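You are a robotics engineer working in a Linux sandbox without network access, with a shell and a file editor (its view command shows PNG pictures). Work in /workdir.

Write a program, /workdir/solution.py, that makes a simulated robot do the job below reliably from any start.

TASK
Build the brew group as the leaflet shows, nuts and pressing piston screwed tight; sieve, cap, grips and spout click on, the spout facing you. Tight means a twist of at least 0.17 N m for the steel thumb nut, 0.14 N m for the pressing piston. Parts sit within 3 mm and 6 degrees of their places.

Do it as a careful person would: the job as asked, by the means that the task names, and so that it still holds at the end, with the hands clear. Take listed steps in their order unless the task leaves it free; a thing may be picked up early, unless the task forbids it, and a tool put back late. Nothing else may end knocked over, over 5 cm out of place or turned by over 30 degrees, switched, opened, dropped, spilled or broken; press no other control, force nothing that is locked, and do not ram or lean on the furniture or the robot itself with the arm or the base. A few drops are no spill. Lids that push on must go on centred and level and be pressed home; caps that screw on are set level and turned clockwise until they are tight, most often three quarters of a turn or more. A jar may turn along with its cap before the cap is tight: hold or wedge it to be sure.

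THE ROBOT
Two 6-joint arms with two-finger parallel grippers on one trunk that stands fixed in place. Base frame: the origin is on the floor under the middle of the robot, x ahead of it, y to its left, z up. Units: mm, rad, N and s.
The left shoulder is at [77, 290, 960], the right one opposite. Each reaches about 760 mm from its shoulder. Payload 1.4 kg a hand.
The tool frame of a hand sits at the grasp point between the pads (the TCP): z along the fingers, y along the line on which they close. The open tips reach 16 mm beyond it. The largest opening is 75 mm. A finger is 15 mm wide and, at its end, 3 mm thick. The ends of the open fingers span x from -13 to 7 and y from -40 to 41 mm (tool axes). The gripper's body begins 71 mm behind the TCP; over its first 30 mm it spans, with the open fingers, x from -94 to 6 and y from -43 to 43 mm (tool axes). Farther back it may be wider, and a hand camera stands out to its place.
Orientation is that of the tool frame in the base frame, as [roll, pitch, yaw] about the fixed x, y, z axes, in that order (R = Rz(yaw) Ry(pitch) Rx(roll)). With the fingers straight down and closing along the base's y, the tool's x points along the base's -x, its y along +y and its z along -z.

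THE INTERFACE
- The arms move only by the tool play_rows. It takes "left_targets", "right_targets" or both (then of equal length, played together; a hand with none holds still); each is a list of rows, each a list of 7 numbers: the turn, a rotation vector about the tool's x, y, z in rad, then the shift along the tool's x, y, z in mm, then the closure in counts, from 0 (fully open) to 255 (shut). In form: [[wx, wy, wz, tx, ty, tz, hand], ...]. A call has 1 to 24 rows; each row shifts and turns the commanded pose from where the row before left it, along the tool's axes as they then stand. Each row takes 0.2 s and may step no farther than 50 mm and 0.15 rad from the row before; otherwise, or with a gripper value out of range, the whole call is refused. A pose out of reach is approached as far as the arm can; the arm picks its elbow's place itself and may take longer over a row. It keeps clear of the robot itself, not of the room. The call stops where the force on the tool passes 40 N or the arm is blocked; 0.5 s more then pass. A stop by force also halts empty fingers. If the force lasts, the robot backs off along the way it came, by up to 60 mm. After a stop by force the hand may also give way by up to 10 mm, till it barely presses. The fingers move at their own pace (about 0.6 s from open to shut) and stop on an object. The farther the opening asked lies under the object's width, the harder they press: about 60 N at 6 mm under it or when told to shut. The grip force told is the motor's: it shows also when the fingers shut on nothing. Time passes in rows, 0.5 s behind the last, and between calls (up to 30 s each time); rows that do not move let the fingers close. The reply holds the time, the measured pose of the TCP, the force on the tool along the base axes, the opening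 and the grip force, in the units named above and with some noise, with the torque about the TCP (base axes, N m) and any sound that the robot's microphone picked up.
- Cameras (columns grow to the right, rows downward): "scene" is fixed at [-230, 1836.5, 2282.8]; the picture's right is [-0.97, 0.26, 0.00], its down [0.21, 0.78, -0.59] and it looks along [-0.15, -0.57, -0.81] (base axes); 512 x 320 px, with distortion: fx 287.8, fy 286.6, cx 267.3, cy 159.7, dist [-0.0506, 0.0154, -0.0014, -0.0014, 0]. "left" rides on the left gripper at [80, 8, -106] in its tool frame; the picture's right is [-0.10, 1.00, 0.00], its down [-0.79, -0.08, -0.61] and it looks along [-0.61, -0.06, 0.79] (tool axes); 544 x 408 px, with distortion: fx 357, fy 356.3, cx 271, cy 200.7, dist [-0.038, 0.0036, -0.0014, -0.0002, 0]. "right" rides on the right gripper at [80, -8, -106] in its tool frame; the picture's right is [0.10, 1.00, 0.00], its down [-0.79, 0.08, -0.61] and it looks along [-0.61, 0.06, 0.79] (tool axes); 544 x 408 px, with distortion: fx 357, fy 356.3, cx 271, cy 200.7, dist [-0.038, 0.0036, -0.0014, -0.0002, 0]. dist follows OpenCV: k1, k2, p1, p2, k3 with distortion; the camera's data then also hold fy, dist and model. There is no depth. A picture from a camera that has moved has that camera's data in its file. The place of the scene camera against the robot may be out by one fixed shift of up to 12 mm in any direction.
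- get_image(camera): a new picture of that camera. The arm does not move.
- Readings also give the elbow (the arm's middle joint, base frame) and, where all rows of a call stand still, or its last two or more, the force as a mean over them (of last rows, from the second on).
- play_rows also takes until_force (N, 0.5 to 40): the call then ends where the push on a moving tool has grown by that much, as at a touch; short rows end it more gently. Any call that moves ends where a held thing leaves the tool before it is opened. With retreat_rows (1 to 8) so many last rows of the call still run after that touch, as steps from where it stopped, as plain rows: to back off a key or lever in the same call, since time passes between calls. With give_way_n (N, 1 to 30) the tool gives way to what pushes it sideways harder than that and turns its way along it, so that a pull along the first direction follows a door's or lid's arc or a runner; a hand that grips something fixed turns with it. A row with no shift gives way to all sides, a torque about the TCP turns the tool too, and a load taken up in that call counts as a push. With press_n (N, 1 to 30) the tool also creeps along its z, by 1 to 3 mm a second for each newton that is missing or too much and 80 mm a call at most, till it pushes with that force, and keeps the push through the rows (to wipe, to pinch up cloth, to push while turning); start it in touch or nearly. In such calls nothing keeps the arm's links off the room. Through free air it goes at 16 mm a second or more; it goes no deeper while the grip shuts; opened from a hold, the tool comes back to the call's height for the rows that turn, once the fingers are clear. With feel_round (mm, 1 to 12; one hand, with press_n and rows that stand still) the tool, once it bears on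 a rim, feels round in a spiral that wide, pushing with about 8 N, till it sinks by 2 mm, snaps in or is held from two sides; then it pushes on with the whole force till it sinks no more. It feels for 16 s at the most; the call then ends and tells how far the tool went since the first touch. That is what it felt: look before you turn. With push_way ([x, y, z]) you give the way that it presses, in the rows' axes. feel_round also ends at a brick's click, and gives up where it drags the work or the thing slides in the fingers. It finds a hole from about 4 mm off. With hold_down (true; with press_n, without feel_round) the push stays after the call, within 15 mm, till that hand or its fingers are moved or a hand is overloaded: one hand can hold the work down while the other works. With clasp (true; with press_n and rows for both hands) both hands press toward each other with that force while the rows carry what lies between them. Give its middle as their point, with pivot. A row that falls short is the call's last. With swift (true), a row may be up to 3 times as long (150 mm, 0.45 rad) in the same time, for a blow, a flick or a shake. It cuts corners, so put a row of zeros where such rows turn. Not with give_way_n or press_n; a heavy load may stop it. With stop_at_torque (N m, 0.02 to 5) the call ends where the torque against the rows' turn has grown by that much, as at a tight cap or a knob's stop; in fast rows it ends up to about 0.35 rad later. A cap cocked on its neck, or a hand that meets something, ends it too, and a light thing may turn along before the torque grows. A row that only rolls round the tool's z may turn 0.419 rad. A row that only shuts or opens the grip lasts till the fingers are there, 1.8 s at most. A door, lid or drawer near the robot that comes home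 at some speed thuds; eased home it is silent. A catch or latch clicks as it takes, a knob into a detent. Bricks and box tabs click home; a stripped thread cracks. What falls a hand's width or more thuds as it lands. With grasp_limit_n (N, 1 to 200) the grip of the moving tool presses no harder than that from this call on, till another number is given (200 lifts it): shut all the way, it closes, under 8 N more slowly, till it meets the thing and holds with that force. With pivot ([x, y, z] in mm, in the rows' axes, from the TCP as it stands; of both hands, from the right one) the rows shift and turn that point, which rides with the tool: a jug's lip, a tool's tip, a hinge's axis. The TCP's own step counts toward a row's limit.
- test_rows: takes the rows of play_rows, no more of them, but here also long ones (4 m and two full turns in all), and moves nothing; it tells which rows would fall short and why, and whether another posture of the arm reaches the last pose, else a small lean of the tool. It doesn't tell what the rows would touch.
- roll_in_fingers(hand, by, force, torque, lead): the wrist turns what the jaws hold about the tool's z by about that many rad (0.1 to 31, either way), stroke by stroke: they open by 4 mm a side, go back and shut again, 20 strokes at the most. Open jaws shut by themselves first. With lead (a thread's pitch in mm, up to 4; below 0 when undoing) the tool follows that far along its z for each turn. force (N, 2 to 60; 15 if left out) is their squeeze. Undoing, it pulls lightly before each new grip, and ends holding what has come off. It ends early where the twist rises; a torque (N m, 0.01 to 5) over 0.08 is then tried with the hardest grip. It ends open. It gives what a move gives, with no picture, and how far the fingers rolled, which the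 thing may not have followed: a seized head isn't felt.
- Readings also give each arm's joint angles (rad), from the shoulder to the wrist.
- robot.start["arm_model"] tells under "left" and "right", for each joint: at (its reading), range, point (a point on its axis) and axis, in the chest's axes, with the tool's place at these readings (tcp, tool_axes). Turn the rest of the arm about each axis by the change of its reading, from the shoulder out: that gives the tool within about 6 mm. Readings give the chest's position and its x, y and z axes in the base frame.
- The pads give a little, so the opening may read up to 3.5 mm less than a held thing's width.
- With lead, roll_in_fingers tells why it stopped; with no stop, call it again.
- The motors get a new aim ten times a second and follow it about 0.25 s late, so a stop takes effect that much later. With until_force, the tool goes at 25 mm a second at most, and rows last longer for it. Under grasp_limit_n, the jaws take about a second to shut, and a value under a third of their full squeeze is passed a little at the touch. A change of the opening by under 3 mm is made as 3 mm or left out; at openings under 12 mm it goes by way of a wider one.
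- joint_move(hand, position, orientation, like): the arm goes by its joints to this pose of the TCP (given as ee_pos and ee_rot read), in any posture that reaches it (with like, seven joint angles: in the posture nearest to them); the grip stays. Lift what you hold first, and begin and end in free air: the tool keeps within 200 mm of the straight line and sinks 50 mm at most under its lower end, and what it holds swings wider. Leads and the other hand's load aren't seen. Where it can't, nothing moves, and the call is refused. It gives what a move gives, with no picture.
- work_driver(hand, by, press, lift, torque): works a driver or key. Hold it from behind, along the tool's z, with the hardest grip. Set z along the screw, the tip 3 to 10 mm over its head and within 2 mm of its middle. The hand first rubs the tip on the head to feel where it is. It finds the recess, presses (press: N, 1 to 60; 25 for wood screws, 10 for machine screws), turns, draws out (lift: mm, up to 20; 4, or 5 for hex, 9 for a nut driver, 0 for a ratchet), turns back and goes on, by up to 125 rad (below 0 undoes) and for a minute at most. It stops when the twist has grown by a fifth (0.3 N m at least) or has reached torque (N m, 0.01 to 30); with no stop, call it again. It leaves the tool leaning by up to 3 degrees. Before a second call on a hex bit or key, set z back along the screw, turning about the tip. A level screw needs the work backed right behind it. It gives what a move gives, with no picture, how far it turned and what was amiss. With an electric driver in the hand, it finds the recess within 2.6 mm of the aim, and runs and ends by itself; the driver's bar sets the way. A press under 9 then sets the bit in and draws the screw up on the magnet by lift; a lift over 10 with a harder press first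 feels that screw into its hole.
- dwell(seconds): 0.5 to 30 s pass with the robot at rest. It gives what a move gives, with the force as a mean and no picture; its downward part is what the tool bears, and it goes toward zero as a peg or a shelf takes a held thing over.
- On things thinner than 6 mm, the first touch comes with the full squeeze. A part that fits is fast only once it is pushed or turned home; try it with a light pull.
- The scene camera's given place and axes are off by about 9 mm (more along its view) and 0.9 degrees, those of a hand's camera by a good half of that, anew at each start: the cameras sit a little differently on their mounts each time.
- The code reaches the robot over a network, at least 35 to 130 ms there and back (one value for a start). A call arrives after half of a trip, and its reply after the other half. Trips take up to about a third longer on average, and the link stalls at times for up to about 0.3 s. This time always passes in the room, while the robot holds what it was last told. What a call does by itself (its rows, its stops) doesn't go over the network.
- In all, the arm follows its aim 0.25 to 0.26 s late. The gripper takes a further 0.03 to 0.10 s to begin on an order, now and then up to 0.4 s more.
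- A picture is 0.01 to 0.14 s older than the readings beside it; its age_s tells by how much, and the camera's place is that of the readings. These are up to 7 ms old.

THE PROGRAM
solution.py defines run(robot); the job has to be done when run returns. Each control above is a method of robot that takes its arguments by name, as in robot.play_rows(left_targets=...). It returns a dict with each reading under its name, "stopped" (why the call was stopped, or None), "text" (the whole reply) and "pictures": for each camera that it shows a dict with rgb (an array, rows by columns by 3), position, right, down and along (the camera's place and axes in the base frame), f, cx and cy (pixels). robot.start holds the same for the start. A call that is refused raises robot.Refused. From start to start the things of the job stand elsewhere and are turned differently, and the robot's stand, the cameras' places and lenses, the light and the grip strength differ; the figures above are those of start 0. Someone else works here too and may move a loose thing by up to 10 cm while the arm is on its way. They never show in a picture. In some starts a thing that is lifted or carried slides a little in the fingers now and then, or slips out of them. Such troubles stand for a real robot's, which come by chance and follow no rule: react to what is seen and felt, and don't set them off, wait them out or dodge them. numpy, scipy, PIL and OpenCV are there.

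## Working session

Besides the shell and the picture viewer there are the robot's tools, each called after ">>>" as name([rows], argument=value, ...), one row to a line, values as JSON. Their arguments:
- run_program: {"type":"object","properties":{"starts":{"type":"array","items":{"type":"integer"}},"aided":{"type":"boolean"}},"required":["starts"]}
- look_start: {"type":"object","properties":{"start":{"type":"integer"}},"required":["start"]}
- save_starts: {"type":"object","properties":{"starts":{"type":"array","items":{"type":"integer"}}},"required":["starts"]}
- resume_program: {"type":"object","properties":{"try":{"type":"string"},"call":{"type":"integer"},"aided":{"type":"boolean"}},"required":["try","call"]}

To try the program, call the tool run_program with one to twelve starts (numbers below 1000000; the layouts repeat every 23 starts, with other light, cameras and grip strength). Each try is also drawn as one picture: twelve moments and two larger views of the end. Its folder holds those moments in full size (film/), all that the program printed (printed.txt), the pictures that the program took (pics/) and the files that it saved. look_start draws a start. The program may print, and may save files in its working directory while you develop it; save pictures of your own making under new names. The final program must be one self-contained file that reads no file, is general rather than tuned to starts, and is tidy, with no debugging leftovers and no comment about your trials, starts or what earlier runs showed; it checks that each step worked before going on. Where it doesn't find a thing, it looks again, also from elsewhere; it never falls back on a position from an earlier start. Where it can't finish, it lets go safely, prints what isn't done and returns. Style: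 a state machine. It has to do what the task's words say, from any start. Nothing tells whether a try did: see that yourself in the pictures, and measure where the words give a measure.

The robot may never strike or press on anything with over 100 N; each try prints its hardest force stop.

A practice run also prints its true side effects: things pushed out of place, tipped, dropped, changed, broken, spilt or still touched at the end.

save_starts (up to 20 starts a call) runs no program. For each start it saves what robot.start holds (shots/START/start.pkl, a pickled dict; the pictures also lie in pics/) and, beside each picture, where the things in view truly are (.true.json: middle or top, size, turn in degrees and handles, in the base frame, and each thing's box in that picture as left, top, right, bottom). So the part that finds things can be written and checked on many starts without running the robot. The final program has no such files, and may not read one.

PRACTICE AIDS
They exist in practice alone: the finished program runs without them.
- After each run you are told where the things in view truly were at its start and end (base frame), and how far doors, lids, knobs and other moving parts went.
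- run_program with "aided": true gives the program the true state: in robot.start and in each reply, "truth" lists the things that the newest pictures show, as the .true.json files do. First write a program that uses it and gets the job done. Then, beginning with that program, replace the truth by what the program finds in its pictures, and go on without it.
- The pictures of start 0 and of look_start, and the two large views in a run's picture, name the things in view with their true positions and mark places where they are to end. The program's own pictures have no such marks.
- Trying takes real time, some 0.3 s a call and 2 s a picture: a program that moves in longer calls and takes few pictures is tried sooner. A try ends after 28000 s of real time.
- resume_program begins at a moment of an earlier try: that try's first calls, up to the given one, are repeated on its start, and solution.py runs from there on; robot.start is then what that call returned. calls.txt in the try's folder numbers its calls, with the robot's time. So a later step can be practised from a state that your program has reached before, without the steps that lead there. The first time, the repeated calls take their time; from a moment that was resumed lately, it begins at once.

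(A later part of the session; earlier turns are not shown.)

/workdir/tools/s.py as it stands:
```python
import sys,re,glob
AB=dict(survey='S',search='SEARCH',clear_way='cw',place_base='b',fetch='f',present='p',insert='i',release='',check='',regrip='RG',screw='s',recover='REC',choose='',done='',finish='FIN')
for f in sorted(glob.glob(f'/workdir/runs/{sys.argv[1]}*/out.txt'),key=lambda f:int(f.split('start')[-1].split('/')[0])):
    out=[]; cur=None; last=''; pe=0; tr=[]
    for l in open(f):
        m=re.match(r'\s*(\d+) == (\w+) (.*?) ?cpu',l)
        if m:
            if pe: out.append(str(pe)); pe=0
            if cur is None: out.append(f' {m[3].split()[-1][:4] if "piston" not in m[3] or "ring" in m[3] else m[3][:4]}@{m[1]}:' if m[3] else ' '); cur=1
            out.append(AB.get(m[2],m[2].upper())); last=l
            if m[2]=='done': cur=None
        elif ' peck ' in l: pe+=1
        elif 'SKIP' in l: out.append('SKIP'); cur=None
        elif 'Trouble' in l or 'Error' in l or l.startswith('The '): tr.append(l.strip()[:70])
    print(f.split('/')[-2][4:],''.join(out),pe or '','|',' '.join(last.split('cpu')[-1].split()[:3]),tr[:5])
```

>>> run_program(starts=[92,97,105,110], aided=true)

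```text
start 92: the program ran to its end; ended at 2901 s after 1033 calls; force stops 1, the hardest at 40 N; side effects: none; picture: runs/032_start92/film.png
truly, at the start (base frame, mm): brew group base middle [516.0, 55.0, 810.0], turned 93.0 degrees; ejector piston middle [293.0, 207.0, 770.0], turned 35.0 degrees; locking pin middle [341.0, 305.0, 755.0], turned -91.0 degrees; piston ring middle [332.0, 370.0, 758.0], turned -91.0 degrees; brew cylinder middle [430.0, 256.0, 770.0], turned 85.0 degrees; long spring middle [422.0, 364.0, 777.0], turned -91.0 degrees; side frame middle [527.0, 358.0, 801.0], turned -91.0 degrees; long spring middle [422.0, 424.0, 777.0], turned -91.0 degrees; side frame middle [526.0, 268.0, 801.0], turned -91.0 degrees; head plate middle [594.0, -229.0, 754.0], turned -75.0 degrees; valve plunger middle [348.0, -74.0, 746.0], turned -172.0 degrees; coffee sieve middle [333.0, 440.0, 758.0], turned -91.0 degrees; steel thumb nut middle [425.0, -163.0, 755.0], turned 60.0 degrees; steel thumb nut middle [497.0, -141.0, 755.0], turned -100.0 degrees; pressing piston middle [443.0, -299.0, 778.0], turned -153.0 degrees; valve cap middle [379.0, -335.0, 760.0], turned -162.0 degrees
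truly, at the end (base frame, mm): brew group base middle [374.0, 45.0, 810.0], turned -91.0 degrees; brew cylinder middle [374.0, 44.0, 804.0], turned -92.0 degrees; side frame middle [417.0, 169.0, 755.0], turned 39.0 degrees; long spring middle [407.0, 165.0, 746.0], turned 39.0 degrees; side frame middle [372.0, -11.0, 809.0], turned -92.0 degrees; head plate middle [594.0, -229.0, 754.0], turned -75.0 degrees; valve plunger middle [345.0, -167.0, 763.0], turned 112.0 degrees; coffee sieve middle [450.0, 154.0, 743.0], turned -96.0 degrees; steel thumb nut middle [425.0, -163.0, 755.0], turned 60.0 degrees; steel thumb nut middle [497.0, -141.0, 755.0], turned -100.0 degrees; pressing piston middle [443.0, -299.0, 778.0], turned -153.0 degrees; valve cap middle [379.0, -335.0, 760.0], turned -162.0 degrees; coffee spout middle [373.0, -212.0, 757.0], turned 85.0 degrees; release grip middle [289.0, -182.0, 753.0], turned -42.0 degrees; brew group parts board middle [438.0, 338.0, 755.0], turned -91.0 degrees; brew group fittings board middle [441.0, -225.0, 748.0], turned -90.0 degrees

start 97: the program ran to its end; ended at 2746 s after 1119 calls; force stops 0; side effects: bg side2 is still touched; picture: runs/032_start97/film.png
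truly, at the start (base frame, mm): brew group base middle [521.0, 151.0, 810.0], turned 50.0 degrees; ejector piston middle [357.0, 306.0, 770.0], turned -29.0 degrees; locking pin middle [319.0, 390.0, 755.0], turned -22.0 degrees; piston ring middle [336.0, 455.0, 758.0], turned -90.0 degrees; brew cylinder middle [426.0, 355.0, 770.0], turned -90.0 degrees; long spring middle [426.0, 450.0, 777.0], turned -90.0 degrees; side frame middle [531.0, 445.0, 801.0], turned -90.0 degrees; long spring middle [426.0, 510.0, 777.0], turned -90.0 degrees; side frame middle [531.0, 355.0, 801.0], turned -90.0 degrees; head plate middle [541.0, -90.0, 763.0], turned -90.0 degrees; valve plunger middle [360.0, -64.0, 763.0], turned 105.0 degrees; coffee sieve middle [336.0, 525.0, 758.0], turned -90.0 degrees; steel thumb nut middle [436.0, -22.0, 755.0], turned -70.0 degrees; steel thumb nut middle [456.0, -117.0, 755.0], turned -108.0 degrees; pressing piston middle [422.0, -231.0, 778.0], turned 161.0 degrees; valve cap middle [267.0, -75.0, 750.0], turned -167.0 degrees
truly, at the end (base frame, mm): brew group base middle [370.0, 140.0, 810.0], turned -91.0 degrees; ejector piston middle [370.0, 140.0, 778.0], turned -103.0 degrees; locking pin middle [356.0, 135.0, 768.0], turned -92.0 degrees; piston ring middle [370.0, 111.0, 775.0], turned -3.0 degrees; brew cylinder middle [370.0, 141.0, 812.0], turned 89.0 degrees; long spring middle [369.0, 100.0, 842.0], turned -120.0 degrees; side frame middle [531.0, 445.0, 801.0], turned -90.0 degrees; long spring middle [465.0, 259.0, 746.0], turned -3.0 degrees; side frame middle [373.0, 83.0, 840.0], turned -91.0 degrees; head plate middle [540.0, -89.0, 763.0], turned -90.0 degrees; valve plunger middle [359.0, -64.0, 763.0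], turned 105.0 degrees; coffee sieve middle [503.0, 54.0, 743.0], turned 36.0 degrees; steel thumb nut middle [435.0, -22.0, 755.0], turned -70.0 degrees; steel thumb nut middle [455.0, -117.0, 755.0], turned -108.0 degrees; pressing piston middle [422.0, -231.0, 778.0], turned 161.0 degrees; valve cap middle [267.0, -75.0, 750.0], turned -167.0 degrees

start 105: the program ran to its end; ended at 2907 s after 1135 calls; force stops 0; side effects: bg spring2 on the floor; picture: runs/032_start105/film.png
truly, at the start (base frame, mm): brew group base middle [490.0, 94.0, 810.0], turned 12.0 degrees; ejector piston middle [386.0, 241.0, 770.0], turned -89.0 degrees; locking pin middle [674.0, 343.0, 747.0], turned 51.0 degrees; piston ring middle [384.0, 366.0, 758.0], turned -89.0 degrees; brew cylinder middle [495.0, 282.0, 770.0], turned 61.0 degrees; side frame middle [580.0, 360.0, 801.0], turned -89.0 degrees; long spring middle [474.0, 423.0, 777.0], turned -89.0 degrees; side frame middle [581.0, 270.0, 801.0], turned -89.0 degrees; head plate middle [633.0, -101.0, 757.0], turned -64.0 degrees; valve plunger middle [638.0, -317.0, 763.0], turned -86.0 degrees; coffee sieve middle [383.0, 436.0, 758.0], turned -89.0 degrees; steel thumb nut middle [494.0, -138.0, 755.0], turned -107.0 degrees; pressing piston middle [462.0, -302.0, 778.0], turned -35.0 degrees; coffee spout middle [334.0, -213.0, 749.0], turned -5.0 degrees; release grip middle [396.0, -304.0, 755.0], turned -93.0 degrees; release grip middle [645.0, -238.0, 755.0], turned -102.0 degrees
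truly, at the end (base frame, mm): brew group base middle [373.0, 50.0, 810.0], turned -92.0 degrees; locking pin middle [751.0, 132.0, 763.0], turned -138.0 degrees; brew cylinder middle [373.0, 50.0, 804.0], turned -92.0 degrees; long spring middle [372.0, 10.0, 831.0], turned -122.0 degrees; side frame middle [449.0, 94.0, 776.0], turned -76.0 degrees; side frame middle [371.0, -7.0, 809.0], turned 88.0 degrees; head plate middle [509.0, 38.0, 747.0], turned 55.0 degrees; steel thumb nut middle [494.0, -138.0, 755.0], turned -107.0 degrees; steel thumb nut middle [492.0, -206.0, 755.0], turned -33.0 degrees; pressing piston middle [462.0, -302.0, 778.0], turned -35.0 degrees; release grip middle [645.0, -238.0, 755.0], turned -102.0 degrees; brew group fittings board middle [514.0, -229.0, 748.0], turned -97.0 degrees; brew group parts board middle [490.0, 338.0, 755.0], turned -89.0 degrees; panel dial middle [629.0, 520.0, 756.0], turned -90.0 degrees; panel dial rack middle [621.0, 555.0, 749.0], turned -90.0 degrees; brew group leaflet middle [855.0, 125.0, 873.0], turned -83.0 degrees

start 110: the program ran to its end; ended at 2824 s after 1115 calls; force stops 0; side effects: bg piston on the floor; bg head is still touched; picture: runs/032_start110/film.png
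truly, at the start (base frame, mm): brew group base middle [510.0, 7.0, 810.0], turned -179.0 degrees; ejector piston middle [295.0, 179.0, 762.0], turned 43.0 degrees; locking pin middle [310.0, 282.0, 755.0], turned -115.0 degrees; piston ring middle [336.0, 355.0, 758.0], turned -90.0 degrees; brew cylinder middle [426.0, 255.0, 770.0], turned -90.0 degrees; long spring middle [426.0, 350.0, 777.0], turned -90.0 degrees; side frame middle [531.0, 345.0, 801.0], turned -90.0 degrees; long spring middle [426.0, 410.0, 777.0], turned -90.0 degrees; side frame middle [531.0, 255.0, 801.0], turned -90.0 degrees; head plate middle [586.0, -254.0, 760.0], turned 103.0 degrees; valve plunger middle [569.0, -82.0, 755.0], turned 176.0 degrees; steel thumb nut middle [486.0, -149.0, 755.0], turned 77.0 degrees; steel thumb nut middle [508.0, -205.0, 755.0], turned -168.0 degrees; pressing piston middle [462.0, -311.0, 778.0], turned -18.0 degrees; valve cap middle [376.0, -180.0, 760.0], turned -36.0 degrees; coffee spout middle [343.0, -330.0, 757.0], turned -102.0 degrees
truly, at the end (base frame, mm): brew group base middle [372.0, 29.0, 810.0], turned -88.0 degrees; locking pin middle [359.0, 23.0, 768.0], turned 5.0 degrees; brew cylinder middle [372.0, 30.0, 804.0], turned -88.0 degrees; long spring middle [374.0, -11.0, 831.0], turned -159.0 degrees; side frame middle [370.0, 85.0, 809.0], turned -88.0 degrees; long spring middle [370.0, 68.0, 831.0], turned -138.0 degrees; side frame middle [375.0, -26.0, 809.0], turned 92.0 degrees; head plate middle [373.0, 30.0, 869.0], turned 92.0 degrees; valve plunger middle [439.0, -219.0, 763.0], turned 175.0 degrees; steel thumb nut middle [486.0, -149.0, 755.0], turned 77.0 degrees; steel thumb nut middle [508.0, -205.0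, 755.0], turned -168.0 degrees; pressing piston middle [462.0, -311.0, 778.0], turned -18.0 degrees; valve cap middle [376.0, -180.0, 760.0], turned -36.0 degrees; coffee spout middle [343.0, -330.0, 757.0], turned -102.0 degrees; release grip middle [285.0, -191.0, 747.0], turned -150.0 degrees; release grip middle [363.0, -284.0, 755.0], turned -26.0 degrees
```

```bash
cd /workdir; python3 tools/s.py 032 | cut -c1-700; for s in 92 97; do echo == $s; grep "LETGO\|found\|plan\|Trouble\|SKIP\|misfit\|shove\|Error\| take" runs/032_start$s/out.txt | awk '$1>100 || /Trouble/' | grep -v "found base\|slipped" | cut -c1-170; done
```

```text
start92  ejec@0:ScwcwcwbbbbbbbfpREC pin@195:fLAY_DOWNRECfpi5 ring@268:cwbbbbbfRECfffpi1 siev@382:fpRECffLAY_DOWNffSEARCHfffLAY_DOWNRECfLAY_DOWNRECffSEARCHSKIP cyli@614:fpRECfpi1fLAY_DOWNfpi1 spri@725:fpiREC spri@750:fpRECRGRGRGRGfSEARCHfSEARCHSKIP fram@916:fRECfLAY_DOWNfpi5pi2 fram@1022:fp  | 878 wall 4499 ['Trouble: the ejector piston slipped from the fingers.', 'Trouble: the locking pin slipped from the fingers.', 'Trouble: the piston ring slipped from the fingers.', 'Trouble: the sieve slipped from the fingers.', 'Trouble: the sieve slipped from the fingers.']
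start97  ejec@0:ScwcwbbbbbbfpRECfLAY_DOWNfpi1 pin@204:fRECfpi1 ring@256:cwbbbbbfpRECfpRECTAMPTAMPfSEARCHSEARCHSKIP siev@439:fpRECfLAY_DOWNfLAY_DOWNfpi5pi5pi5RECfpi1pi5pi5RECSKIP cyli@718:fpRECfpi1RGiRGiRGiRGiRGiRGiRGi spri@892:fpREC spri@917:fpRECfSEARCHSEARCHSKIP fram@988:fpRECfLAY_DOWNfpi5pi5pi  | 454 wall 4495 ['Trouble: the ejector piston slipped from the fingers.', 'Trouble: the locking pin slipped from the fingers.', 'Trouble: the piston ring slipped from the fingers.', 'Trouble: the piston ring slipped from the fingers.', 'Trouble: the sieve slipped from the fingers.']
start105  ejec@0:ScwcwcwbbbbbfpREC pin@176:fLAY_DOWNRECfSEARCHSEARCHSKIP ring@251:cwbbbbfpRECffpiRECTAMP siev@372:fpRECfLAY_DOWNfpi1 cyli@431:fpRECfpi1fLAY_DOWNfpi1 spri@564:fpiREC spri@589:fpRECRGRGRGRGRGRGRG fram@721:fpRECRGRECRGRECfLAY_DOWNffpi2 fram@876:fpRECRGRGfSEARCHffffffSEARCHSKIP plat@1116:fpREC  | 756 wall 4501 ['Trouble: the ejector piston slipped from the fingers.', 'Trouble: the locking pin slipped from the fingers.', 'Trouble: the piston ring slipped from the fingers.', 'Trouble: the piston ring slipped from the fingers.', 'Trouble: the sieve slipped from the fingers.']
start110  ejec@0:ScwcwbbbbfpRECRGRECfSEARCHSEARCHSKIP pin@222:fLAY_DOWNRECfpi5pRECfLAY_DOWNfpRECffLAY_DOWNfpi5pi5RECfpi3 ring@518:cwbbbbbfpRECfLAY_DOWNfpi1fLAY_DOWNfpi1fSEARCHSEARCHSKIP cyli@784:fRECfpi1 spri@828:fpiREC spri@854:fpiREC fram@884:fRECfSHOVEfLAY_DOWNfpi1 fram@962:fpi5pi1 plat@1066:fRECfpi1  | 649 wall 4500 ['Trouble: the ejector piston slipped from the fingers.', 'Trouble: matmul: Input operand 0 does not have enough dimensions (has ', 'Trouble: the locking pin slipped from the fingers.', 'Trouble: the locking pin slipped from the fingers.', 'Trouble: the locking pin slipped from the fingers.']
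== 92
 175   found ejector piston 0.62 [294.0, 208.0, 770.0] yaw 2 lean 0 off [0.8, 1.0, 0.3] true yaw 35.0 tilt 0
 175   plan seat 1.5 left pick20 put20 w30+20 [0. 0. 0.]
 178   take ejector piston left 0.65 [0.13, 0.97, 0.49]
 183   LETGO ejector piston present
 195   misfit ejector piston 0.67 [0.8, 0.8, -0.2, 0.9, -1.0, 0.1] mine [0.4, 0.5, 37.3] true [-0.1, 1.0, 38.0] tilt 0 z [756.0, 801.0]
 199   found locking pin 0.76 [343.0, 306.0, 755.0] yaw -91 lean 90 off [1.5, 1.2, -0.1] true yaw -91.0 tilt 0
 199   plan bench 2.4 left pick0 put0 w14+20 [348. -23. 747.]
 202   take locking pin left 0.77 [0.4, -0.43, 0.77]
 209   LETGO locking pin lay_down
 221   found locking pin 0.11 [353.0, 214.0, 770.0] yaw -5 lean 0 off [-11.5, -33.2, 15.1] true yaw -137.0 tilt 12
 224   found locking pin 0.65 [365.0, 248.0, 755.0] yaw -136 lean 89 off [0.9, 1.0, -0.2] true yaw -137.0 tilt 12
 226   found locking pin 0.66 [365.0, 248.0, 755.0] yaw -137 lean 89 off [0.9, 0.8, -0.2] true yaw -137.0 tilt 12
 226   plan seat 5.1 left pick49 put48 w14+7 [0. 0. 0.]
 228   take locking pin left 0.79 [0.01, 0.76, 0.15]
 268   misfit locking pin 0.57 [0.3, 1.0, 0.6, 2.2, 0.1, -0.2] mine [6.4, -13.5, 26.2] true [6.7, -12.7, 28.0] tilt 30 z [757.0, 778.0]
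 313   plan seat 2.3 left pick0 put0 w6+20 [0. 0. 0.]
 316   take piston ring left 0.68 [-0.08, -0.4, 0.73]
 320   LETGO piston ring fetch
 332   found piston ring 0.56 [340.0, 372.0, 758.0] yaw 6 lean 23 off [0.7, 1.0, 0.5] true yaw -95.0 tilt 21
 332   plan seat 2.7 left pick20 put10 w6+12 [0. 0. 0.]
 334   take piston ring left 0.73 [-0.11, -0.01, 0.27]
 344   found piston ring 0.61 [339.0, 377.0, 758.0] yaw 19 lean 24 off [0.8, 2.1, 0.4] true yaw -91.0 tilt 24
 344   plan seat 2.5 left pick24 put0 w6+12 [0. 0. 0.]
 347   take piston ring left 0.71 [-0.85, -0.42, 0.07]
 359   found piston ring 0.63 [339.0, 376.0, 758.0] yaw 5 lean 24 off [1.9, 1.6, -0.5] true yaw -92.0 tilt 25
 359   plan seat 2.5 left pick24 put0 w6+12 [0. 0. 0.]
 362   take piston ring left 0.75 [-0.67, -0.34, 0.03]
 382   misfit piston ring 0.55 [-0.6, -0.68, 0.28, -0.65, 0.45, 0.0] mine [-0.5, -0.5, 51.7] true [0.0, -1.0, 53.0] tilt 0 z [790.0, 796.0]
 382   plan seat 1.2 left pick10 put10 w38+20 [0. 0. 0.]
 385   take sieve left 0.51 [-0.5, -0.8, 1.2]
 389   LETGO sieve present
 402   found sieve 0.12 [354.0, 6.0, 769.0] yaw -142 lean 88 off [-38.4, -254.7, 17.7] true yaw 37.0 tilt 180
 405   found sieve 0.21 [438.0, 2.0, 768.0] yaw 89 lean 90 off [46.4, -259.2, 16.5] true yaw 37.0 tilt 180
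 407   found sieve 0.21 [438.0, 2.0, 768.0] yaw 89 lean 90 off [46.4, -259.2, 16.5] true yaw 37.0 tilt 180
 410   found sieve 0.49 [389.0, 250.0, 758.0] yaw -25 lean 177 off [-2.8, -10.6, 6.5] true yaw 37.0 tilt 180
 412   found sieve 0.51 [394.0, 261.0, 751.0] yaw 5 lean 0 off [1.8, -0.0, 0.4] true yaw 37.0 tilt 180
 412   plan bench 2.9 left pick30 put20 w38+20 [380. 348. 751.]
 414   take sieve left 0.19 [-2.6, 1.3, -0.5]
 418   found sieve 0.46 [394.0, 261.0, 752.0] yaw 173 lean 179 off [1.7, 0.4, 0.7] true yaw 37.0 tilt 180
 418   plan bench 28.4 left pick30 put20 w38+20 [381. 348. 758.]
 420   take sieve left 0.37 [-1.7, 0.1, -0.4]
 435   found sieve 0.37 [380.0, 347.0, 751.0] yaw -180 lean 180 off [1.6, 1.3, 0.5] true yaw 64.0 tilt 180
 438   found sieve 0.39 [379.0, 348.0, 751.0] yaw 175 lean 180 off [1.4, 0.6, 0.4] true yaw 63.0 tilt 180
 440   found sieve 0.36 [379.0, 348.0, 751.0] yaw 175 lean 180 off [1.3, 0.8, 0.4] true yaw 63.0 tilt 180
 440   plan bench 27.0 left pick10 put0 w38+20 [381. 349. 758.]
 442   take sieve left 0.4 [0.31, -0.03, 0.45]
 457   found sieve 0.36 [378.0, 345.0, 751.0] yaw 175 lean 180 off [0.8, 1.3, 0.4] true yaw 64.0 tilt 180
 460   found sieve 0.32 [378.0, 345.0, 751.0] yaw 175 lean 180 off [7.8, -2.7, 0.4] true yaw 53.0 tilt 180
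 462   found sieve 0.24 [379.0, 346.0, 751.0] yaw 5 lean 0 off [9.1, -2.0, 0.4] true yaw 53.0 tilt 180
 464   found sieve 0.27 [371.0, 350.0, 751.0] yaw -135 lean 180 off [1.5, 1.5, -0.1] true yaw 53.0 tilt 180
 467   found sieve 0.37 [372.0, 350.0, 751.0] yaw 36 lean 179 off [1.6, 1.7, 0.1] true yaw 53.0 tilt 180
 505   found head plate 0.58 [596.0, -229.0, 752.0] yaw 105 lean 9 off [1.6, -0.4, -1.6] true yaw -75.0 tilt 9
 505   found cylinder 0.65 [398.0, 317.0, 770.0] yaw 49 lean 0 off [1.2, 0.7, 0.1] true yaw 49.0 tilt 0
 505   found side frame 0.81 [528.0, 358.0, 801.0] yaw 89 lean 0 off [1.4, 1.2, 0.0] true yaw -91.0 tilt 0
 505   found side frame 0.8 [527.0, 268.0, 801.0] yaw 88 lean 1 off [1.3, 0.8, 0.1] true yaw -91.0 tilt 0
 505   found pressing piston 0.55 [444.0, -299.0, 778.0] yaw -6 lean 0 off [1.3, -0.5, -0.3] true yaw -153.0 tilt 0
 505   found sieve 0.57 [372.0, 349.0, 751.0] yaw -5 lean 0 off [1.8, 1.3, 0.4] true yaw 53.0 tilt 180
 505   found spring 0.81 [422.0, 364.0, 777.0] yaw -1 lean 0 off [1.4, 1.5, 0.1] true yaw -99.0 tilt 0
 505   found spring 0.8 [424.0, 425.0, 777.0] yaw -1 lean 0 off [2.0, 1.6, 0.1] true yaw -91.0 tilt 0
 505   found thumb nut 0.7 [427.0, -164.0, 755.0] yaw -7 lean 0 off [1.9, -0.8, 0.4] true yaw 60.0 tilt 0
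 505   found thumb nut 0.67 [499.0, -141.0, 755.0] yaw -7 lean 0 off [1.5, -0.1, 0.4] true yaw -100.0 tilt 0
 505   found cap 0.71 [380.0, -336.0, 760.0] yaw 4 lean 0 off [1.0, -0.7, -0.1] true yaw -162.0 tilt 0
 505   found grip 0.61 [407.0, 494.0, 749.0] yaw -124 lean 0 off [1.7, 1.5, 2.1] true yaw 56.0 tilt 0
 505   found grip 0.68 [290.0, -182.0, 753.0] yaw 137 lean 26 off [1.4, -0.2, -0.1] true yaw -42.0 tilt 25
 505   found spout 0.57 [374.0, -213.0, 757.0] yaw 84 lean 0 off [1.0, -0.6, 0.3] true yaw 85.0 tilt 0
 505   found plunger 0.73 [346.0, -167.0, 763.0] yaw 0 lean 0 off [0.9, -0.1, -0.1] true yaw 112.0 tilt 180
 509   found sieve 0.41 [372.0, 350.0, 751.0] yaw -5 lean 0 off [2.0, 2.5, 0.4] true yaw 53.0 tilt 180
 511   found sieve 0.46 [372.0, 350.0, 751.0] yaw -5 lean 0 off [1.8, 2.1, 0.5] true yaw 53.0 tilt 180
 511   plan seat 2.6 left pick10 put10 w38+7 [0. 0. 0.]
 514   take sieve left 0.19 [1.0, -2.3, 0.7]
 520   found sieve 0.4 [372.0, 351.0, 751.0] yaw -5 lean 0 off [2.0, 2.5, 0.4] true yaw 53.0 tilt 180
 522   found sieve 0.44 [372.0, 350.0, 751.0] yaw -5 lean 0 off [1.9, 2.2, 0.5] true yaw 53.0 tilt 180
 522   plan seat 3.1 left pick10 put10 w38+12 [0. 0. 0.]
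 525   take sieve left 0.08 [1.1, -2.4, 0.6]
 531   found sieve 0.4 [372.0, 351.0, 751.0] yaw -5 lean 0 off [1.9, 2.6, 0.4] true yaw 53.0 tilt 180
 533   found sieve 0.44 [372.0, 350.0, 751.0] yaw -5 lean 0 off [1.8, 2.3, 0.4] true yaw 53.0 tilt 180
 533   plan bench 2.4 left pick10 put0 w38+20 [324. 528. 743.]
 536   take sieve left 0.23 [1.7, -2.4, 0.7]
 544   LETGO sieve lay_down
 556   found sieve 0.13 [319.0, 520.0, 750.0] yaw -172 lean 29 off [6.6, 2.2, -9.1] true yaw -53.0 tilt 90
 559   found sieve 0.3 [314.0, 518.0, 761.0] yaw -55 lean 91 off [1.9, 0.4, 1.6] true yaw -53.0 tilt 90
 561   found sieve 0.3 [314.0, 519.0, 761.0] yaw 127 lean 90 off [1.9, 1.3, 1.7] true yaw -53.0 tilt 90
 563   found sieve 0.31 [314.0, 520.0, 761.0] yaw 127 lean 90 off [1.6, 1.6, 1.6] true yaw -53.0 tilt 90
 566   found sieve 0.32 [313.0, 520.0, 761.0] yaw 127 lean 90 off [1.4, 2.2, 1.6] true yaw -53.0 tilt 90
 566   plan bench 2.3 left pick20 put50 w38+20 [ 328. -294.  766.]
 568   take sieve left 0.43 [-0.5, -0.6, -1.3]
 588   found sieve NONE
 591   found sieve 0.43 [665.0, -82.0, 759.0] yaw 121 lean 106 off [215.7, -235.6, 15.6] true yaw -97.0 tilt 0
 593   found sieve 0.43 [665.0, -82.0, 759.0] yaw 121 lean 106 off [215.9, -235.7, 15.6] true yaw -97.0 tilt 0
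 593   plan bench 9.3 right pick36 put50 w38+20 [ 322. -285.  767.]
 596   take sieve right 0.08 [-1.0, 3.0, 0.5]
 602   found sieve 0.24 [679.0, -83.0, 763.0] yaw -7 lean 76 off [230.4, -236.6, 19.6] true yaw -97.0 tilt 0
 606   found sieve 0.12 [565.0, -143.0, 759.0] yaw -2 lean 0 off [116.2, -296.7, 16.1] true yaw -97.0 tilt 0
 608   found sieve 0.12 [565.0, -143.0, 759.0] yaw -2 lean 0 off [116.2, -296.7, 16.1] true yaw -97.0 tilt 0
 611   found sieve 0.41 [670.0, -78.0, 759.0] yaw 127 lean 106 off [220.5, -231.9, 15.5] true yaw -97.0 tilt 0
 614   found sieve 0.14 [710.0, -106.0, 758.0] yaw -12 lean 78 off [261.4, -259.9, 15.1] true yaw -97.0 tilt 0
 614 SKIP
 618   found cylinder 0.65 [401.0, 311.0, 770.0] yaw 50 lean 0 off [2.0, 1.0, 0.4] true yaw 50.0 tilt 0
 618   plan seat 0.2 left pick10 put10 w52+20 [0. 0. 0.]
 621   take cylinder left 0.64 [0.06, -0.73, -0.22]
 625   LETGO cylinder present
 637   found cylinder 0.4 [369.0, 151.0, 771.0] yaw 24 lean 13 off [1.2, 0.5, -0.5] true yaw -64.0 tilt 13
 640   found cylinder 0.42 [369.0, 152.0, 771.0] yaw 20 lean 13 off [1.2, 0.5, -0.5] true yaw -64.0 tilt 13
 640   plan seat 0.3 left pick13 put10 w52+20 [0. 0. 0.]
 642   take cylinder left 0.48 [0.17, -0.22, 0.66]
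 664   misfit cylinder 0.45 [0.4, -2.5, -14.7, -10.4, -2.7, -6.8] mine [-0.4, 1.5, 47.9] true [-1.0, 2.0, 49.0] tilt 11 z [758.0, 821.0]
 668   misfit cylinder 0.41 [0.4, -2.2, -14.7, -10.6, -2.4, 0.6] mine [-0.5, 1.8, 47.9] true [-1.0, 2.0, 49.0] tilt 11 z [758.0, 821.0]
 672   misfit cylinder 0.35 [0.3, -2.3, -13.0, -12.7, -7.5, -1.4] mine [-2.5, 2.6, 49.3] true [-1.0, 2.0, 49.0] tilt 11 z [758.0, 821.0]
 679   found cylinder 0.42 [377.0, 45.0, 789.0] yaw -108 lean 11 off [0.5, -0.6, 0.0] true yaw 179.0 tilt 11
 681   found cylinder 0.4 [376.0, 45.0, 789.0] yaw -132 lean 10 off [0.4, -0.7, -0.4] true yaw 179.0 tilt 11
 683   found cylinder 0.35 [376.0, 46.0, 789.0] yaw -12 lean 11 off [0.2, 0.1, 0.1] true yaw 179.0 tilt 11
 686   found cylinder 0.36 [376.0, 46.0, 789.0] yaw -39 lean 11 off [0.4, -0.4, -0.2] true yaw 179.0 tilt 11
 686   plan bench 3.1 left pick17 put10 w52+20 [432. 284. 748.]
 688   take cylinder left 0.43 [0.4, 0.71, 0.12]
 700   found cylinder 0.66 [431.0, 285.0, 771.0] yaw 98 lean 0 off [1.3, 0.8, 0.7] true yaw -82.0 tilt 0
 700   plan seat 0.3 left pick10 put10 w52+20 [0. 0. 0.]
 702   take cylinder left 0.62 [0.4, 0.13, -0.37]
 725   misfit cylinder 0.56 [0.51, -0.0, -0.23, -0.13, 0.27, -0.4] mine [0.6, 0.0, 62.7] true [1.0, 0.0, 64.0] tilt 0 z [782.0, 826.0]
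 725   plan seat 0.7 left pick10 put10 w13+20 [0. 0. 0.]
 728   take spring left 0.54 [0.08, -0.36, -0.47]
 737   LETGO spring insert
 750   misfit spring 0.54 [-1.3, -0.0, -1.6, 0.1, 0.3, -0.0] mine [38.9, -0.1, 88.4] true [40.0, -0.3, 91.0] tilt 0 z [802.0, 860.0]
 750   plan seat 0.7 left pick10 put10 w13+20 [0. 0. 0.]
 753   take spring left 0.51 [0.48, 0.12, -0.07]
 757   LETGO spring present
 769   misfit spring 0.51 [-0.4, -2.7, 11.2, 0.2, 0.8, -0.4] mine [-40.0, -2.9, 101.2] true [40.0, -0.3, 91.0] tilt 0 z [802.0, 860.0]
 773   misfit spring 0.43 [2.3, 8.3, 11.8, -2.0, -0.0, 0.3] mine [-37.7, 9.3, 101.8] true [40.0, -0.3, 91.0] tilt 0 z [802.0, 860.0]
 781   misfit spring 0.4 [3.2, 8.2, 11.6, -0.6, -0.6, 0.3] mine [-37.1, 8.5, 101.6] true [40.0, -0.3, 91.0] tilt 0 z [802.0, 860.0]
 785   misfit spring 0.33 [-3.0, 8.2, 19.2, 4.1, 3.5, -0.3] mine [-41.3, 6.1, 109.1] true [40.0, -0.3, 91.0] tilt 0 z [802.0, 860.0]
 790   misfit spring 0.41 [5.0, 10.5, 22.3, 0.1, -4.3, -0.3] mine [-37.2, 10.5, 112.2] true [40.0, -0.3, 91.0] tilt 0 z [802.0, 860.0]
 799   misfit spring 0.33 [4.7, 10.5, 21.9, 0.2, -4.6, -0.2] mine [-37.6, 10.5, 111.8] true [40.0, -0.3, 91.0] tilt 0 z [802.0, 860.0]
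 803   misfit spring 0.21 [3.7, 10.6, 21.9, -0.1, -0.2, -0.2] mine [-36.4, 10.6, 111.9] true [40.0, -0.3, 91.0] tilt 0 z [802.0, 860.0]
 807   misfit spring 0.31 [-5.6, 8.4, 21.7, -0.7, 15.5, 0.2] mine [-37.8, 8.8, 110.6] true [40.0, -0.3, 91.0] tilt 0 z [802.0, 860.0]
 820   misfit spring 0.4 [-0.1, 3.5, 23.3, -0.2, -0.4, 0.1] mine [-40.3, 3.5, 113.3] true [40.0, -0.3, 91.0] tilt 0 z [802.0, 860.0]
 825   misfit spring 0.36 [-5.8, 11.1, 19.0, -1.2, 11.6, 0.3] mine [-40.0, 11.7, 108.4] true [40.0, -0.3, 91.0] tilt 0 z [802.0, 860.0]
 839   misfit spring 0.39 [-3.6, 6.2, 22.6, 1.6, 1.6, 0.1] mine [-42.8, 5.4, 112.6] true [40.0, -0.3, 91.0] tilt 0 z [802.0, 860.0]
 844   misfit spring 0.35 [-8.0, 19.0, 17.2, 1.2, 8.1, 0.3] mine [-43.9, 18.4, 106.9] true [40.0, -0.3, 91.0] tilt 0 z [802.0, 860.0]
 849   misfit spring 0.26 [4.2, 7.1, 29.8, -0.8, 0.9, -0.5] mine [-35.3, 7.5, 119.8] true [40.0, -0.3, 91.0] tilt 0 z [802.0, 860.0]
 855   found spring 0.25 [389.0, 109.0, 781.0] yaw 2 lean 17 off [-18.2, -47.2, 27.2] true yaw -26.0 tilt 104
 857   found spring 0.32 [410.0, 155.0, 750.0] yaw 9 lean 82 off [2.5, -1.0, -3.7] true yaw -26.0 tilt 104
 859   found spring 0.25 [409.0, 155.0, 753.0] yaw -161 lean 77 off [1.5, -0.9, -0.5] true yaw -26.0 tilt 104
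 862   found spring 0.25 [408.0, 156.0, 749.0] yaw 5 lean 88 off [1.0, 0.2, -5.4] true yaw -26.0 tilt 104
< truncated lines 149-150 >
...02   found head plate 0.56 [595.0, -230.0, 753.0] yaw 106 lean 9 off [0.9, -0.6, -1.5] true yaw -75.0 tilt 9
 902   found side frame 0.88 [529.0, 358.0, 801.0] yaw 89 lean 0 off [2.5, 1.2, -0.3] true yaw -91.0 tilt 0
 902   found side frame 0.79 [529.0, 267.0, 801.0] yaw 89 lean 1 off [2.6, 0.3, -0.3] true yaw -91.0 tilt 0
 902   found pressing piston 0.59 [445.0, -300.0, 778.0] yaw -5 lean 0 off [1.7, -0.5, -0.4] true yaw -153.0 tilt 0
 902   found spring 0.29 [408.0, 159.0, 750.0] yaw 6 lean 82 off [1.3, 2.7, -3.7] true yaw -26.0 tilt 104
 902   found thumb nut 0.71 [426.0, -163.0, 755.0] yaw -6 lean 0 off [1.1, 0.2, 0.4] true yaw 60.0 tilt 0
 902   found thumb nut 0.65 [498.0, -141.0, 755.0] yaw -7 lean 0 off [0.7, 0.0, 0.4] true yaw -100.0 tilt 0
 902   found cap 0.73 [380.0, -336.0, 760.0] yaw 6 lean 0 off [1.3, -0.8, -0.2] true yaw -162.0 tilt 0
 902   found grip 0.57 [408.0, 495.0, 749.0] yaw -124 lean 0 off [2.6, 1.7, 2.0] true yaw 56.0 tilt 0
 902   found grip 0.66 [289.0, -182.0, 753.0] yaw 138 lean 26 off [0.5, -0.1, -0.1] true yaw -42.0 tilt 25
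 902   found spout 0.59 [374.0, -213.0, 757.0] yaw 85 lean 0 off [1.2, -0.7, 0.2] true yaw 85.0 tilt 0
 902   found plunger 0.75 [346.0, -167.0, 763.0] yaw -1 lean 0 off [0.7, 0.1, -0.1] true yaw 112.0 tilt 180
 906   found spring 0.21 [460.0, 168.0, 759.0] yaw 176 lean 54 off [53.0, 12.3, 5.3] true yaw -26.0 tilt 104
 909   found spring 0.21 [409.0, 156.0, 753.0] yaw -169 lean 76 off [2.0, 0.5, -0.8] true yaw -26.0 tilt 104
 912   found spring 0.19 [424.0, 157.0, 771.0] yaw 114 lean 31 off [16.7, 0.9, 17.1] true yaw -26.0 tilt 104
 914   found spring 0.21 [394.0, 20.0, 760.0] yaw -45 lean 90 off [21.0, 14.6, -71.3] true yaw -158.0 tilt 0
 916   found spring 0.2 [410.0, 152.0, 754.0] yaw 8 lean 75 off [3.0, -4.3, 0.5] true yaw -26.0 tilt 104
 916 SKIP
 916   plan seat 0.8 left pick1 put0 w52+20 [0. 0. 0.]
 919   take side frame left 0.78 [0.44, 0.68, -0.8]
 922   LETGO side frame fetch
 934   found side frame 0.7 [501.0, 227.0, 758.0] yaw -94 lean 76 off [1.7, 0.1, -1.8] true yaw 89.0 tilt 103
 937   found side frame 0.69 [501.0, 227.0, 758.0] yaw -95 lean 76 off [1.6, -0.1, -1.9] true yaw 89.0 tilt 103
 937   plan bench 7.6 left pick18 put0 w52+20 [427. 340. 751.]
 939   take side frame left 0.74 [0.0, -1.2, 0.1]
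 952   found side frame 0.68 [436.0, 286.0, 751.0] yaw -43 lean 90 off [0.7, 1.3, 0.4] true yaw 150.0 tilt 90
 952   plan seat 5.3 left pick30 put60 w52+20 [0. 0. 0.]
 954   take side frame left 0.65 [-0.1, 0.6, -4.0]
1022   misfit side frame 0.63 [-2.3, -0.1, -0.8, -0.1, 1.3, 0.9] mine [55.1, -0.1, 67.0] true [56.0, -1.0, 69.0] tilt 0 z [756.0, 862.0]
1022   plan seat 0.7 left pick10 put10 w52+20 [0. 0. 0.]
1025   take side frame left 0.82 [-0.28, -0.81, 0.0]
1032   LETGO side frame present
== 97
 141   found ejector piston 0.62 [358.0, 307.0, 772.0] yaw -4 lean 1 off [0.6, 1.2, 1.6] true yaw -29.0 tilt 0
 141   plan seat 1.5 left pick20 put20 w30+20 [0. 0. 0.]
 143   take ejector piston left 0.67 [-0.86, 0.33, 0.02]
 147   LETGO ejector piston present
 159   found ejector piston 0.09 [454.0, 221.0, 759.0] yaw -90 lean 66 off [-82.0, -48.2, -2.9] true yaw 119.0 tilt 112
 162   found ejector piston 0.46 [538.0, 271.0, 762.0] yaw -105 lean 113 off [1.9, 1.8, 0.0] true yaw 119.0 tilt 112
 164   found ejector piston 0.38 [538.0, 271.0, 762.0] yaw -105 lean 112 off [1.9, 1.6, -0.5] true yaw 119.0 tilt 112
 164   plan bench 4.4 left pick32 put15 w38+12 [366.  42. 745.]
 166   take ejector piston left 0.46 [-0.91, 0.4, 0.32]
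 180   found ejector piston 0.51 [362.0, 63.0, 755.0] yaw 18 lean 65 off [0.8, 0.1, 0.7] true yaw 3.0 tilt 65
 180   plan seat 3.1 right pick14 put60 w38+20 [0. 0. 0.]
 183   take ejector piston right 0.55 [0.3, -1.9, 1.3]
 204   misfit ejector piston 0.57 [-0.6, 0.1, -1.3, -0.3, 0.2, -0.2] mine [-0.5, 0.3, 36.2] true [-0.9, 1.1, 38.0] tilt 0 z [756.0, 801.0]
 208   found locking pin 0.64 [320.0, 392.0, 755.0] yaw -22 lean 90 off [1.3, 2.0, -0.4] true yaw -22.0 tilt 0
 208   plan seat 1.9 left pick42 put48 w14+12 [0. 0. 0.]
 212   take locking pin left 0.72 [-0.5, -0.05, 0.51]
 215   LETGO locking pin fetch
 227   found locking pin 0.67 [334.0, 388.0, 754.0] yaw -27 lean 86 off [1.4, 1.1, -0.7] true yaw -22.0 tilt 48
 227   plan seat 2.3 left pick40 put48 w14+20 [0. 0. 0.]
 229   take locking pin left 0.69 [-2.1, -1.1, 0.3]
 256   misfit locking pin 0.53 [0.6, 0.7, 1.1, 1.3, -1.2, 0.3] mine [5.9, -14.1, 26.3] true [5.5, -12.8, 28.0] tilt 43 z [757.0, 778.0]
 302   plan seat 2.3 left pick1 put0 w6+20 [0. 0. 0.]
 304   take piston ring left 0.68 [0.14, 0.5, 0.53]
 310   LETGO piston ring present
 322   found piston ring 0.63 [372.0, 414.0, 754.0] yaw 6 lean 7 off [1.7, 2.6, 0.5] true yaw -108.0 tilt 7
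 324   found piston ring 0.62 [372.0, 414.0, 754.0] yaw 5 lean 7 off [1.5, 2.6, 0.5] true yaw -108.0 tilt 7
 324   plan seat 1.2 left pick7 put0 w6+20 [0. 0. 0.]
 326   take piston ring left 0.72 [-0.67, -0.56, 0.18]
 343   misfit piston ring 0.48 [4.9, -1.6, 7.0, 8.4, 27.1, 0.3] mine [5.9, -1.3, 57.8] true [5.0, -1.9, 59.0] tilt 29 z [785.0, 813.0]
 355   misfit piston ring 0.24 [-0.5, -1.2, -5.3, -0.9, 1.6, 0.4] mine [-0.3, -1.1, 45.9] true [7.1, -2.9, 59.0] tilt 33 z [783.0, 814.0]
 359   misfit piston ring 0.23 [0.1, -0.2, -4.3, 4.1, 2.7, -0.5] mine [0.4, -0.6, 47.0] true [7.1, -2.9, 59.0] tilt 33 z [783.0, 814.0]
 363   misfit piston ring 0.32 [5.5, -0.7, 5.3, -0.2, 22.3, -0.3] mine [6.8, -1.1, 56.1] true [7.1, -2.9, 59.0] tilt 33 z [783.0, 814.0]
 375   misfit piston ring 0.31 [0.2, -0.2, -5.1, -0.4, -0.2, 0.4] mine [0.4, -0.7, 46.2] true [26.0, 1.5, 34.0] tilt 113 z [751.0, 797.0]
 380   misfit piston ring 0.32 [0.3, 0.4, -4.8, 2.6, 0.5, -0.2] mine [0.5, -0.5, 46.5] true [26.0, 1.5, 34.0] tilt 113 z [751.0, 797.0]
 385   misfit piston ring 0.3 [-0.3, -0.4, -5.5, -0.2, 0.4, 0.4] mine [0.0, -0.9, 45.9] true [26.0, 1.5, 34.0] tilt 113 z [751.0, 797.0]
 390   found piston ring 0.29 [371.0, 112.0, 774.0] yaw -152 lean 74 off [0.2, -2.1, -0.4] true yaw 5.0 tilt 113
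 393   found piston ring 0.18 [377.0, 108.0, 770.0] yaw 12 lean 86 off [6.2, -6.4, -4.1] true yaw 5.0 tilt 113
 396   found piston ring 0.29 [371.0, 112.0, 774.0] yaw -163 lean 74 off [0.1, -2.2, -0.4] true yaw 5.0 tilt 113
 398   found piston ring 0.21 [381.0, 123.0, 768.0] yaw -49 lean 67 off [9.9, 8.7, -5.9] true yaw 5.0 tilt 113
 401   found piston ring 0.32 [373.0, 112.0, 773.0] yaw -34 lean 76 off [1.9, -2.4, -1.1] true yaw 5.0 tilt 113
 439   found head plate 0.65 [542.0, -89.0, 762.0] yaw 90 lean 0 off [1.9, -0.2, -1.4] true yaw -90.0 tilt 0
 439   found cylinder 0.65 [428.0, 357.0, 770.0] yaw 90 lean 0 off [1.9, 1.4, 0.3] true yaw -90.0 tilt 0
 439   found side frame 0.81 [533.0, 447.0, 801.0] yaw 89 lean 0 off [1.7, 2.4, -0.1] true yaw -90.0 tilt 0
 439   found side frame 0.79 [533.0, 357.0, 801.0] yaw 89 lean 0 off [1.9, 2.2, -0.2] true yaw -90.0 tilt 0
 439   found pressing piston 0.57 [423.0, -231.0, 778.0] yaw 3 lean 0 off [1.0, 0.1, -0.2] true yaw 161.0 tilt 0
 439   found sieve 0.78 [338.0, 528.0, 758.0] yaw 0 lean 0 off [2.0, 1.9, 0.4] true yaw -90.0 tilt 0
 439   found spring 0.8 [428.0, 513.0, 777.0] yaw 0 lean 0 off [1.8, 1.9, -0.0] true yaw -90.0 tilt 0
 439   found spring 0.76 [428.0, 453.0, 777.0] yaw 0 lean 0 off [1.5, 1.8, -0.1] true yaw -90.0 tilt 0
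 439   found piston ring 0.25 [337.0, 459.0, 758.0] yaw 0 lean 1 off [-33.7, 344.7, -16.1] true yaw 5.0 tilt 113
 439   found thumb nut 0.69 [457.0, -117.0, 755.0] yaw 6 lean 0 off [1.8, 0.2, 0.5] true yaw -108.0 tilt 0
 439   found thumb nut 0.71 [436.0, -22.0, 755.0] yaw -6 lean 0 off [1.4, 0.1, 0.5] true yaw -70.0 tilt 0
 439   found cap 0.7 [268.0, -75.0, 750.0] yaw 42 lean 132 off [1.1, -0.2, 0.1] true yaw -167.0 tilt 131
 439   found grip 0.64 [313.0, -144.0, 755.0] yaw -92 lean 92 off [1.7, 0.1, -0.1] true yaw -88.0 tilt 0
 439   found grip 0.64 [505.0, 522.0, 756.0] yaw -160 lean 0 off [2.2, 1.8, 1.2] true yaw -161.0 tilt 0
 439   found spout 0.68 [308.0, -180.0, 757.0] yaw 64 lean 0 off [1.0, 0.1, 0.1] true yaw 64.0 tilt 0
 439   found plunger 0.81 [360.0, -64.0, 763.0] yaw 5 lean 0 off [1.4, -0.1, -0.1] true yaw 105.0 tilt 0
 439 SKIP
 439   plan seat 0.9 left pick20 put20 w38+20 [0. 0. 0.]
 441   take sieve left 0.65 [-0.93, -0.05, -0.12]
 448   LETGO sieve present
 461   found sieve 0.42 [423.0, 206.0, 755.0] yaw 180 lean 180 off [0.8, 0.8, 0.1] true yaw 55.0 tilt 180
 461   plan bench 27.7 left pick0 put10 w38+20 [507. 208. 750.]
 463   take sieve left 0.3 [-0.11, 0.16, 0.08]
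 478   found sieve 0.43 [508.0, 208.0, 743.0] yaw 175 lean 180 off [1.7, 1.5, 0.4] true yaw 52.0 tilt 180
 478   plan bench 26.8 left pick0 put10 w38+20 [507. 208. 750.]
 480   take sieve left 0.52 [-1.2, -0.8, 0.5]
 495   found sieve 0.48 [510.0, 208.0, 743.0] yaw 5 lean 0 off [1.3, 1.3, 0.5] true yaw 41.0 tilt 180
 495   plan seat 1.2 left pick10 put10 w38+20 [0. 0. 0.]
 497   take sieve left 0.39 [-0.35, 0.09, 0.03]
 616   found sieve 0.44 [504.0, 56.0, 743.0] yaw -5 lean 0 off [1.4, 1.6, 0.4] true yaw 18.0 tilt 180
 616   plan seat 1.2 left pick10 put10 w38+20 [0. 0. 0.]
 619   take sieve left 0.39 [-0.57, 0.65, -0.55]
 718 SKIP
 723   found cylinder 0.61 [428.0, 357.0, 770.0] yaw 90 lean 0 off [1.8, 1.5, 0.4] true yaw -90.0 tilt 0
 723   plan seat 0.2 left pick0 put0 w52+20 [0. 0. 0.]
 726   take cylinder left 0.53 [-0.24, -0.03, -0.42]
 731   LETGO cylinder present
 743   found cylinder 0.61 [378.0, 265.0, 768.0] yaw 144 lean 16 off [1.5, 1.5, -0.1] true yaw 144.0 tilt 17
 743   plan seat 0.4 left pick16 put0 w52+20 [0. 0. 0.]
 746   take cylinder left 0.57 [-0.39, 0.33, 0.43]
 769   misfit cylinder 0.52 [0.4, -0.1, 7.2, -0.3, -4.8, -0.3] mine [-1.4, 0.0, 70.1] true [-1.0, -0.0, 71.0] tilt 5 z [785.0, 838.0]
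 773   misfit cylinder 0.58 [1.1, 0.1, 7.4, 0.2, -5.1, 0.3] mine [-0.9, -0.0, 70.3] true [-1.0, -0.0, 71.0] tilt 5 z [785.0, 838.0]
 787   misfit cylinder 0.57 [1.1, 0.2, 7.4, 0.6, -5.2, 0.4] mine [-0.9, -0.0, 70.3] true [-1.0, -0.0, 71.0] tilt 5 z [785.0, 838.0]
 791   misfit cylinder 0.67 [0.8, 0.3, 7.0, 0.7, -5.1, -0.3] mine [-1.2, 0.0, 69.8] true [-1.0, -0.0, 71.0] tilt 5 z [785.0, 838.0]
 802   misfit cylinder 0.57 [0.8, 0.2, 5.9, 0.9, -4.3, 0.5] mine [-0.8, -0.1, 68.8] true [-1.0, -0.0, 70.0] tilt 4 z [784.0, 836.0]
 806   misfit cylinder 0.67 [0.7, 0.3, 5.6, 0.8, -4.2, -0.2] mine [-0.9, -0.0, 68.4] true [-1.0, -0.0, 70.0] tilt 4 z [784.0, 836.0]
 820   misfit cylinder 0.57 [1.1, 0.2, 7.6, 0.1, -5.0, 0.2] mine [-0.8, 0.1, 70.5] true [-1.0, -0.0, 71.0] tilt 5 z [785.0, 838.0]
 824   misfit cylinder 0.64 [1.0, 0.2, 7.1, 0.6, -5.0, -0.3] mine [-0.9, -0.1, 70.0] true [-1.0, -0.0, 71.0] tilt 5 z [785.0, 838.0]
 837   misfit cylinder 0.62 [1.2, -0.4, 7.0, -0.6, -5.6, 0.1] mine [-1.0, -0.2, 69.9] true [-1.0, -0.0, 71.0] tilt 5 z [785.0, 838.0]
 842   misfit cylinder 0.6 [0.8, -0.0, 6.8, -0.3, -5.1, -0.4] mine [-1.2, 0.1, 69.7] true [-1.0, -0.0, 71.0] tilt 5 z [785.0, 838.0]
 856   misfit cylinder 0.62 [1.0, -0.3, 6.9, -0.4, -5.5, 0.2] mine [-1.1, -0.1, 69.8] true [-1.0, -0.0, 71.0] tilt 5 z [785.0, 838.0]
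 861   misfit cylinder 0.6 [0.7, -0.1, 7.0, -0.2, -5.0, -0.3] mine [-1.2, 0.0, 69.8] true [-1.0, -0.0, 71.0] tilt 5 z [785.0, 838.0]
 872   misfit cylinder 0.63 [1.0, -0.1, 5.4, 0.6, -4.9, 0.2] mine [-0.8, -0.4, 68.2] true [-1.0, -0.0, 70.0] tilt 4 z [784.0, 836.0]
 877   misfit cylinder 0.62 [0.6, 0.1, 5.3, 0.7, -4.3, -0.1] mine [-1.1, -0.1, 68.1] true [-1.0, -0.0, 70.0] tilt 4 z [784.0, 836.0]
 888   misfit cylinder 0.58 [1.0, 0.2, 7.4, 0.5, -5.0, 0.4] mine [-0.9, -0.0, 70.3] true [-1.0, -0.0, 71.0] tilt 5 z [785.0, 838.0]
 892   misfit cylinder 0.65 [0.9, 0.1, 7.1, 0.5, -5.1, -0.2] mine [-1.0, -0.1, 70.0] true [-1.0, -0.0, 71.0] tilt 5 z [785.0, 838.0]
 892   plan seat 0.6 left pick0 put0 w13+20 [0. 0. 0.]
 896   take spring left 0.66 [-0.48, -0.05, 0.46]
 901   LETGO spring present
 913   misfit spring 0.61 [0.8, -0.5, 10.8, -0.0, -1.4, -0.2] mine [40.1, -0.5, 100.8] true [40.0, -0.3, 103.0] tilt 2 z [813.0, 872.0]
 917   misfit spring 0.63 [1.2, -0.4, 0.4, 0.2, -1.8, -0.0] mine [40.3, -0.5, 90.4] true [40.0, -0.3, 103.0] tilt 2 z [813.0, 872.0]
 917   plan seat 0.6 left pick0 put0 w13+20 [0. 0. 0.]
 920   take spring left 0.63 [-0.56, -0.62, 0.16]
 926   LETGO spring present
 939   found spring 0.2 [467.0, 260.0, 745.0] yaw -2 lean 90 off [1.8, 1.0, -1.4] true yaw -3.0 tilt 90
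 942   found spring 0.23 [466.0, 260.0, 747.0] yaw -2 lean 90 off [1.3, 0.6, 0.6] true yaw -3.0 tilt 90
 945   found spring 0.26 [467.0, 260.0, 745.0] yaw 178 lean 90 off [1.7, 1.0, -1.4] true yaw -3.0 tilt 90
 947   found spring 0.28 [467.0, 260.0, 747.0] yaw 177 lean 90 off [1.6, 0.8, 0.6] true yaw -3.0 tilt 90
 950   found spring 0.3 [467.0, 260.0, 745.0] yaw 177 lean 90 off [1.9, 0.8, -1.0] true yaw -3.0 tilt 90
 988   found head plate 0.62 [542.0, -89.0, 762.0] yaw 90 lean 0 off [1.8, -0.0, -1.4] true yaw -90.0 tilt 0
 988   found side frame 0.82 [533.0, 356.0, 801.0] yaw 90 lean 0 off [1.9, 1.5, -0.2] true yaw -90.0 tilt 0
 988   found side frame 0.75 [533.0, 447.0, 801.0] yaw 89 lean 0 off [2.0, 2.0, -0.2] true yaw -90.0 tilt 0
 988   found pressing piston 0.63 [423.0, -231.0, 778.0] yaw 1 lean 0 off [1.1, -0.2, -0.2] true yaw 161.0 tilt 0
 988   found spring 0.33 [466.0, 260.0, 747.0] yaw 177 lean 90 off [1.5, 1.2, 0.6] true yaw -3.0 tilt 90
 988   found thumb nut 0.64 [456.0, -117.0, 755.0] yaw 5 lean 0 off [1.4, 0.3, 0.4] true yaw -108.0 tilt 0
 988   found thumb nut 0.67 [436.0, -21.0, 755.0] yaw -6 lean 0 off [1.2, 0.6, 0.4] true yaw -70.0 tilt 0
 988   found cap 0.68 [268.0, -75.0, 750.0] yaw 41 lean 132 off [0.9, 0.1, 0.0] true yaw -167.0 tilt 131
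 988   found grip 0.66 [313.0, -144.0, 755.0] yaw 92 lean 3 off [1.8, -0.1, 0.4] true yaw -88.0 tilt 0
 988   found grip 0.66 [505.0, 522.0, 756.0] yaw -161 lean 0 off [2.5, 1.6, 1.2] true yaw -161.0 tilt 0
 988   found spout 0.71 [308.0, -180.0, 757.0] yaw 64 lean 0 off [1.4, 0.3, 0.1] true yaw 64.0 tilt 0
 988   found plunger 0.78 [360.0, -64.0, 763.0] yaw 5 lean 0 off [1.3, 0.1, -0.1] true yaw 105.0 tilt 0
 988   found spring 0.33 [466.0, 260.0, 747.0] yaw 177 lean 90 off [1.5, 1.2, 0.6] true yaw -3.0 tilt 90
 988 SKIP
 988   plan seat 0.6 left pick0 put0 w52+20 [0. 0. 0.]
 990   take side frame left 0.83 [-0.4, 0.6, -1.3]
 995   LETGO side frame present
1007   found side frame 0.44 [622.0, 227.0, 743.0] yaw 125 lean 90 off [2.3, -1.4, -0.1] true yaw -45.0 tilt 90
1010   found side frame 0.55 [622.0, 227.0, 743.0] yaw -13 lean 90 off [2.3, -1.1, 0.0] true yaw -45.0 tilt 90
1010   plan bench 7.7 left pick20 put10 w52+20 [466. 314. 751.]
1012   take side frame left 0.36 [0.1, 0.4, -1.5]
1027   found side frame 0.76 [441.0, 362.0, 751.0] yaw 147 lean 90 off [0.9, 1.3, 0.1] true yaw -66.0 tilt 90
1027   plan seat 5.2 left pick30 put60 w52+20 [0. 0. 0.]
1029   take side frame left 0.64 [-0.1, -1.7, -3.3]
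```

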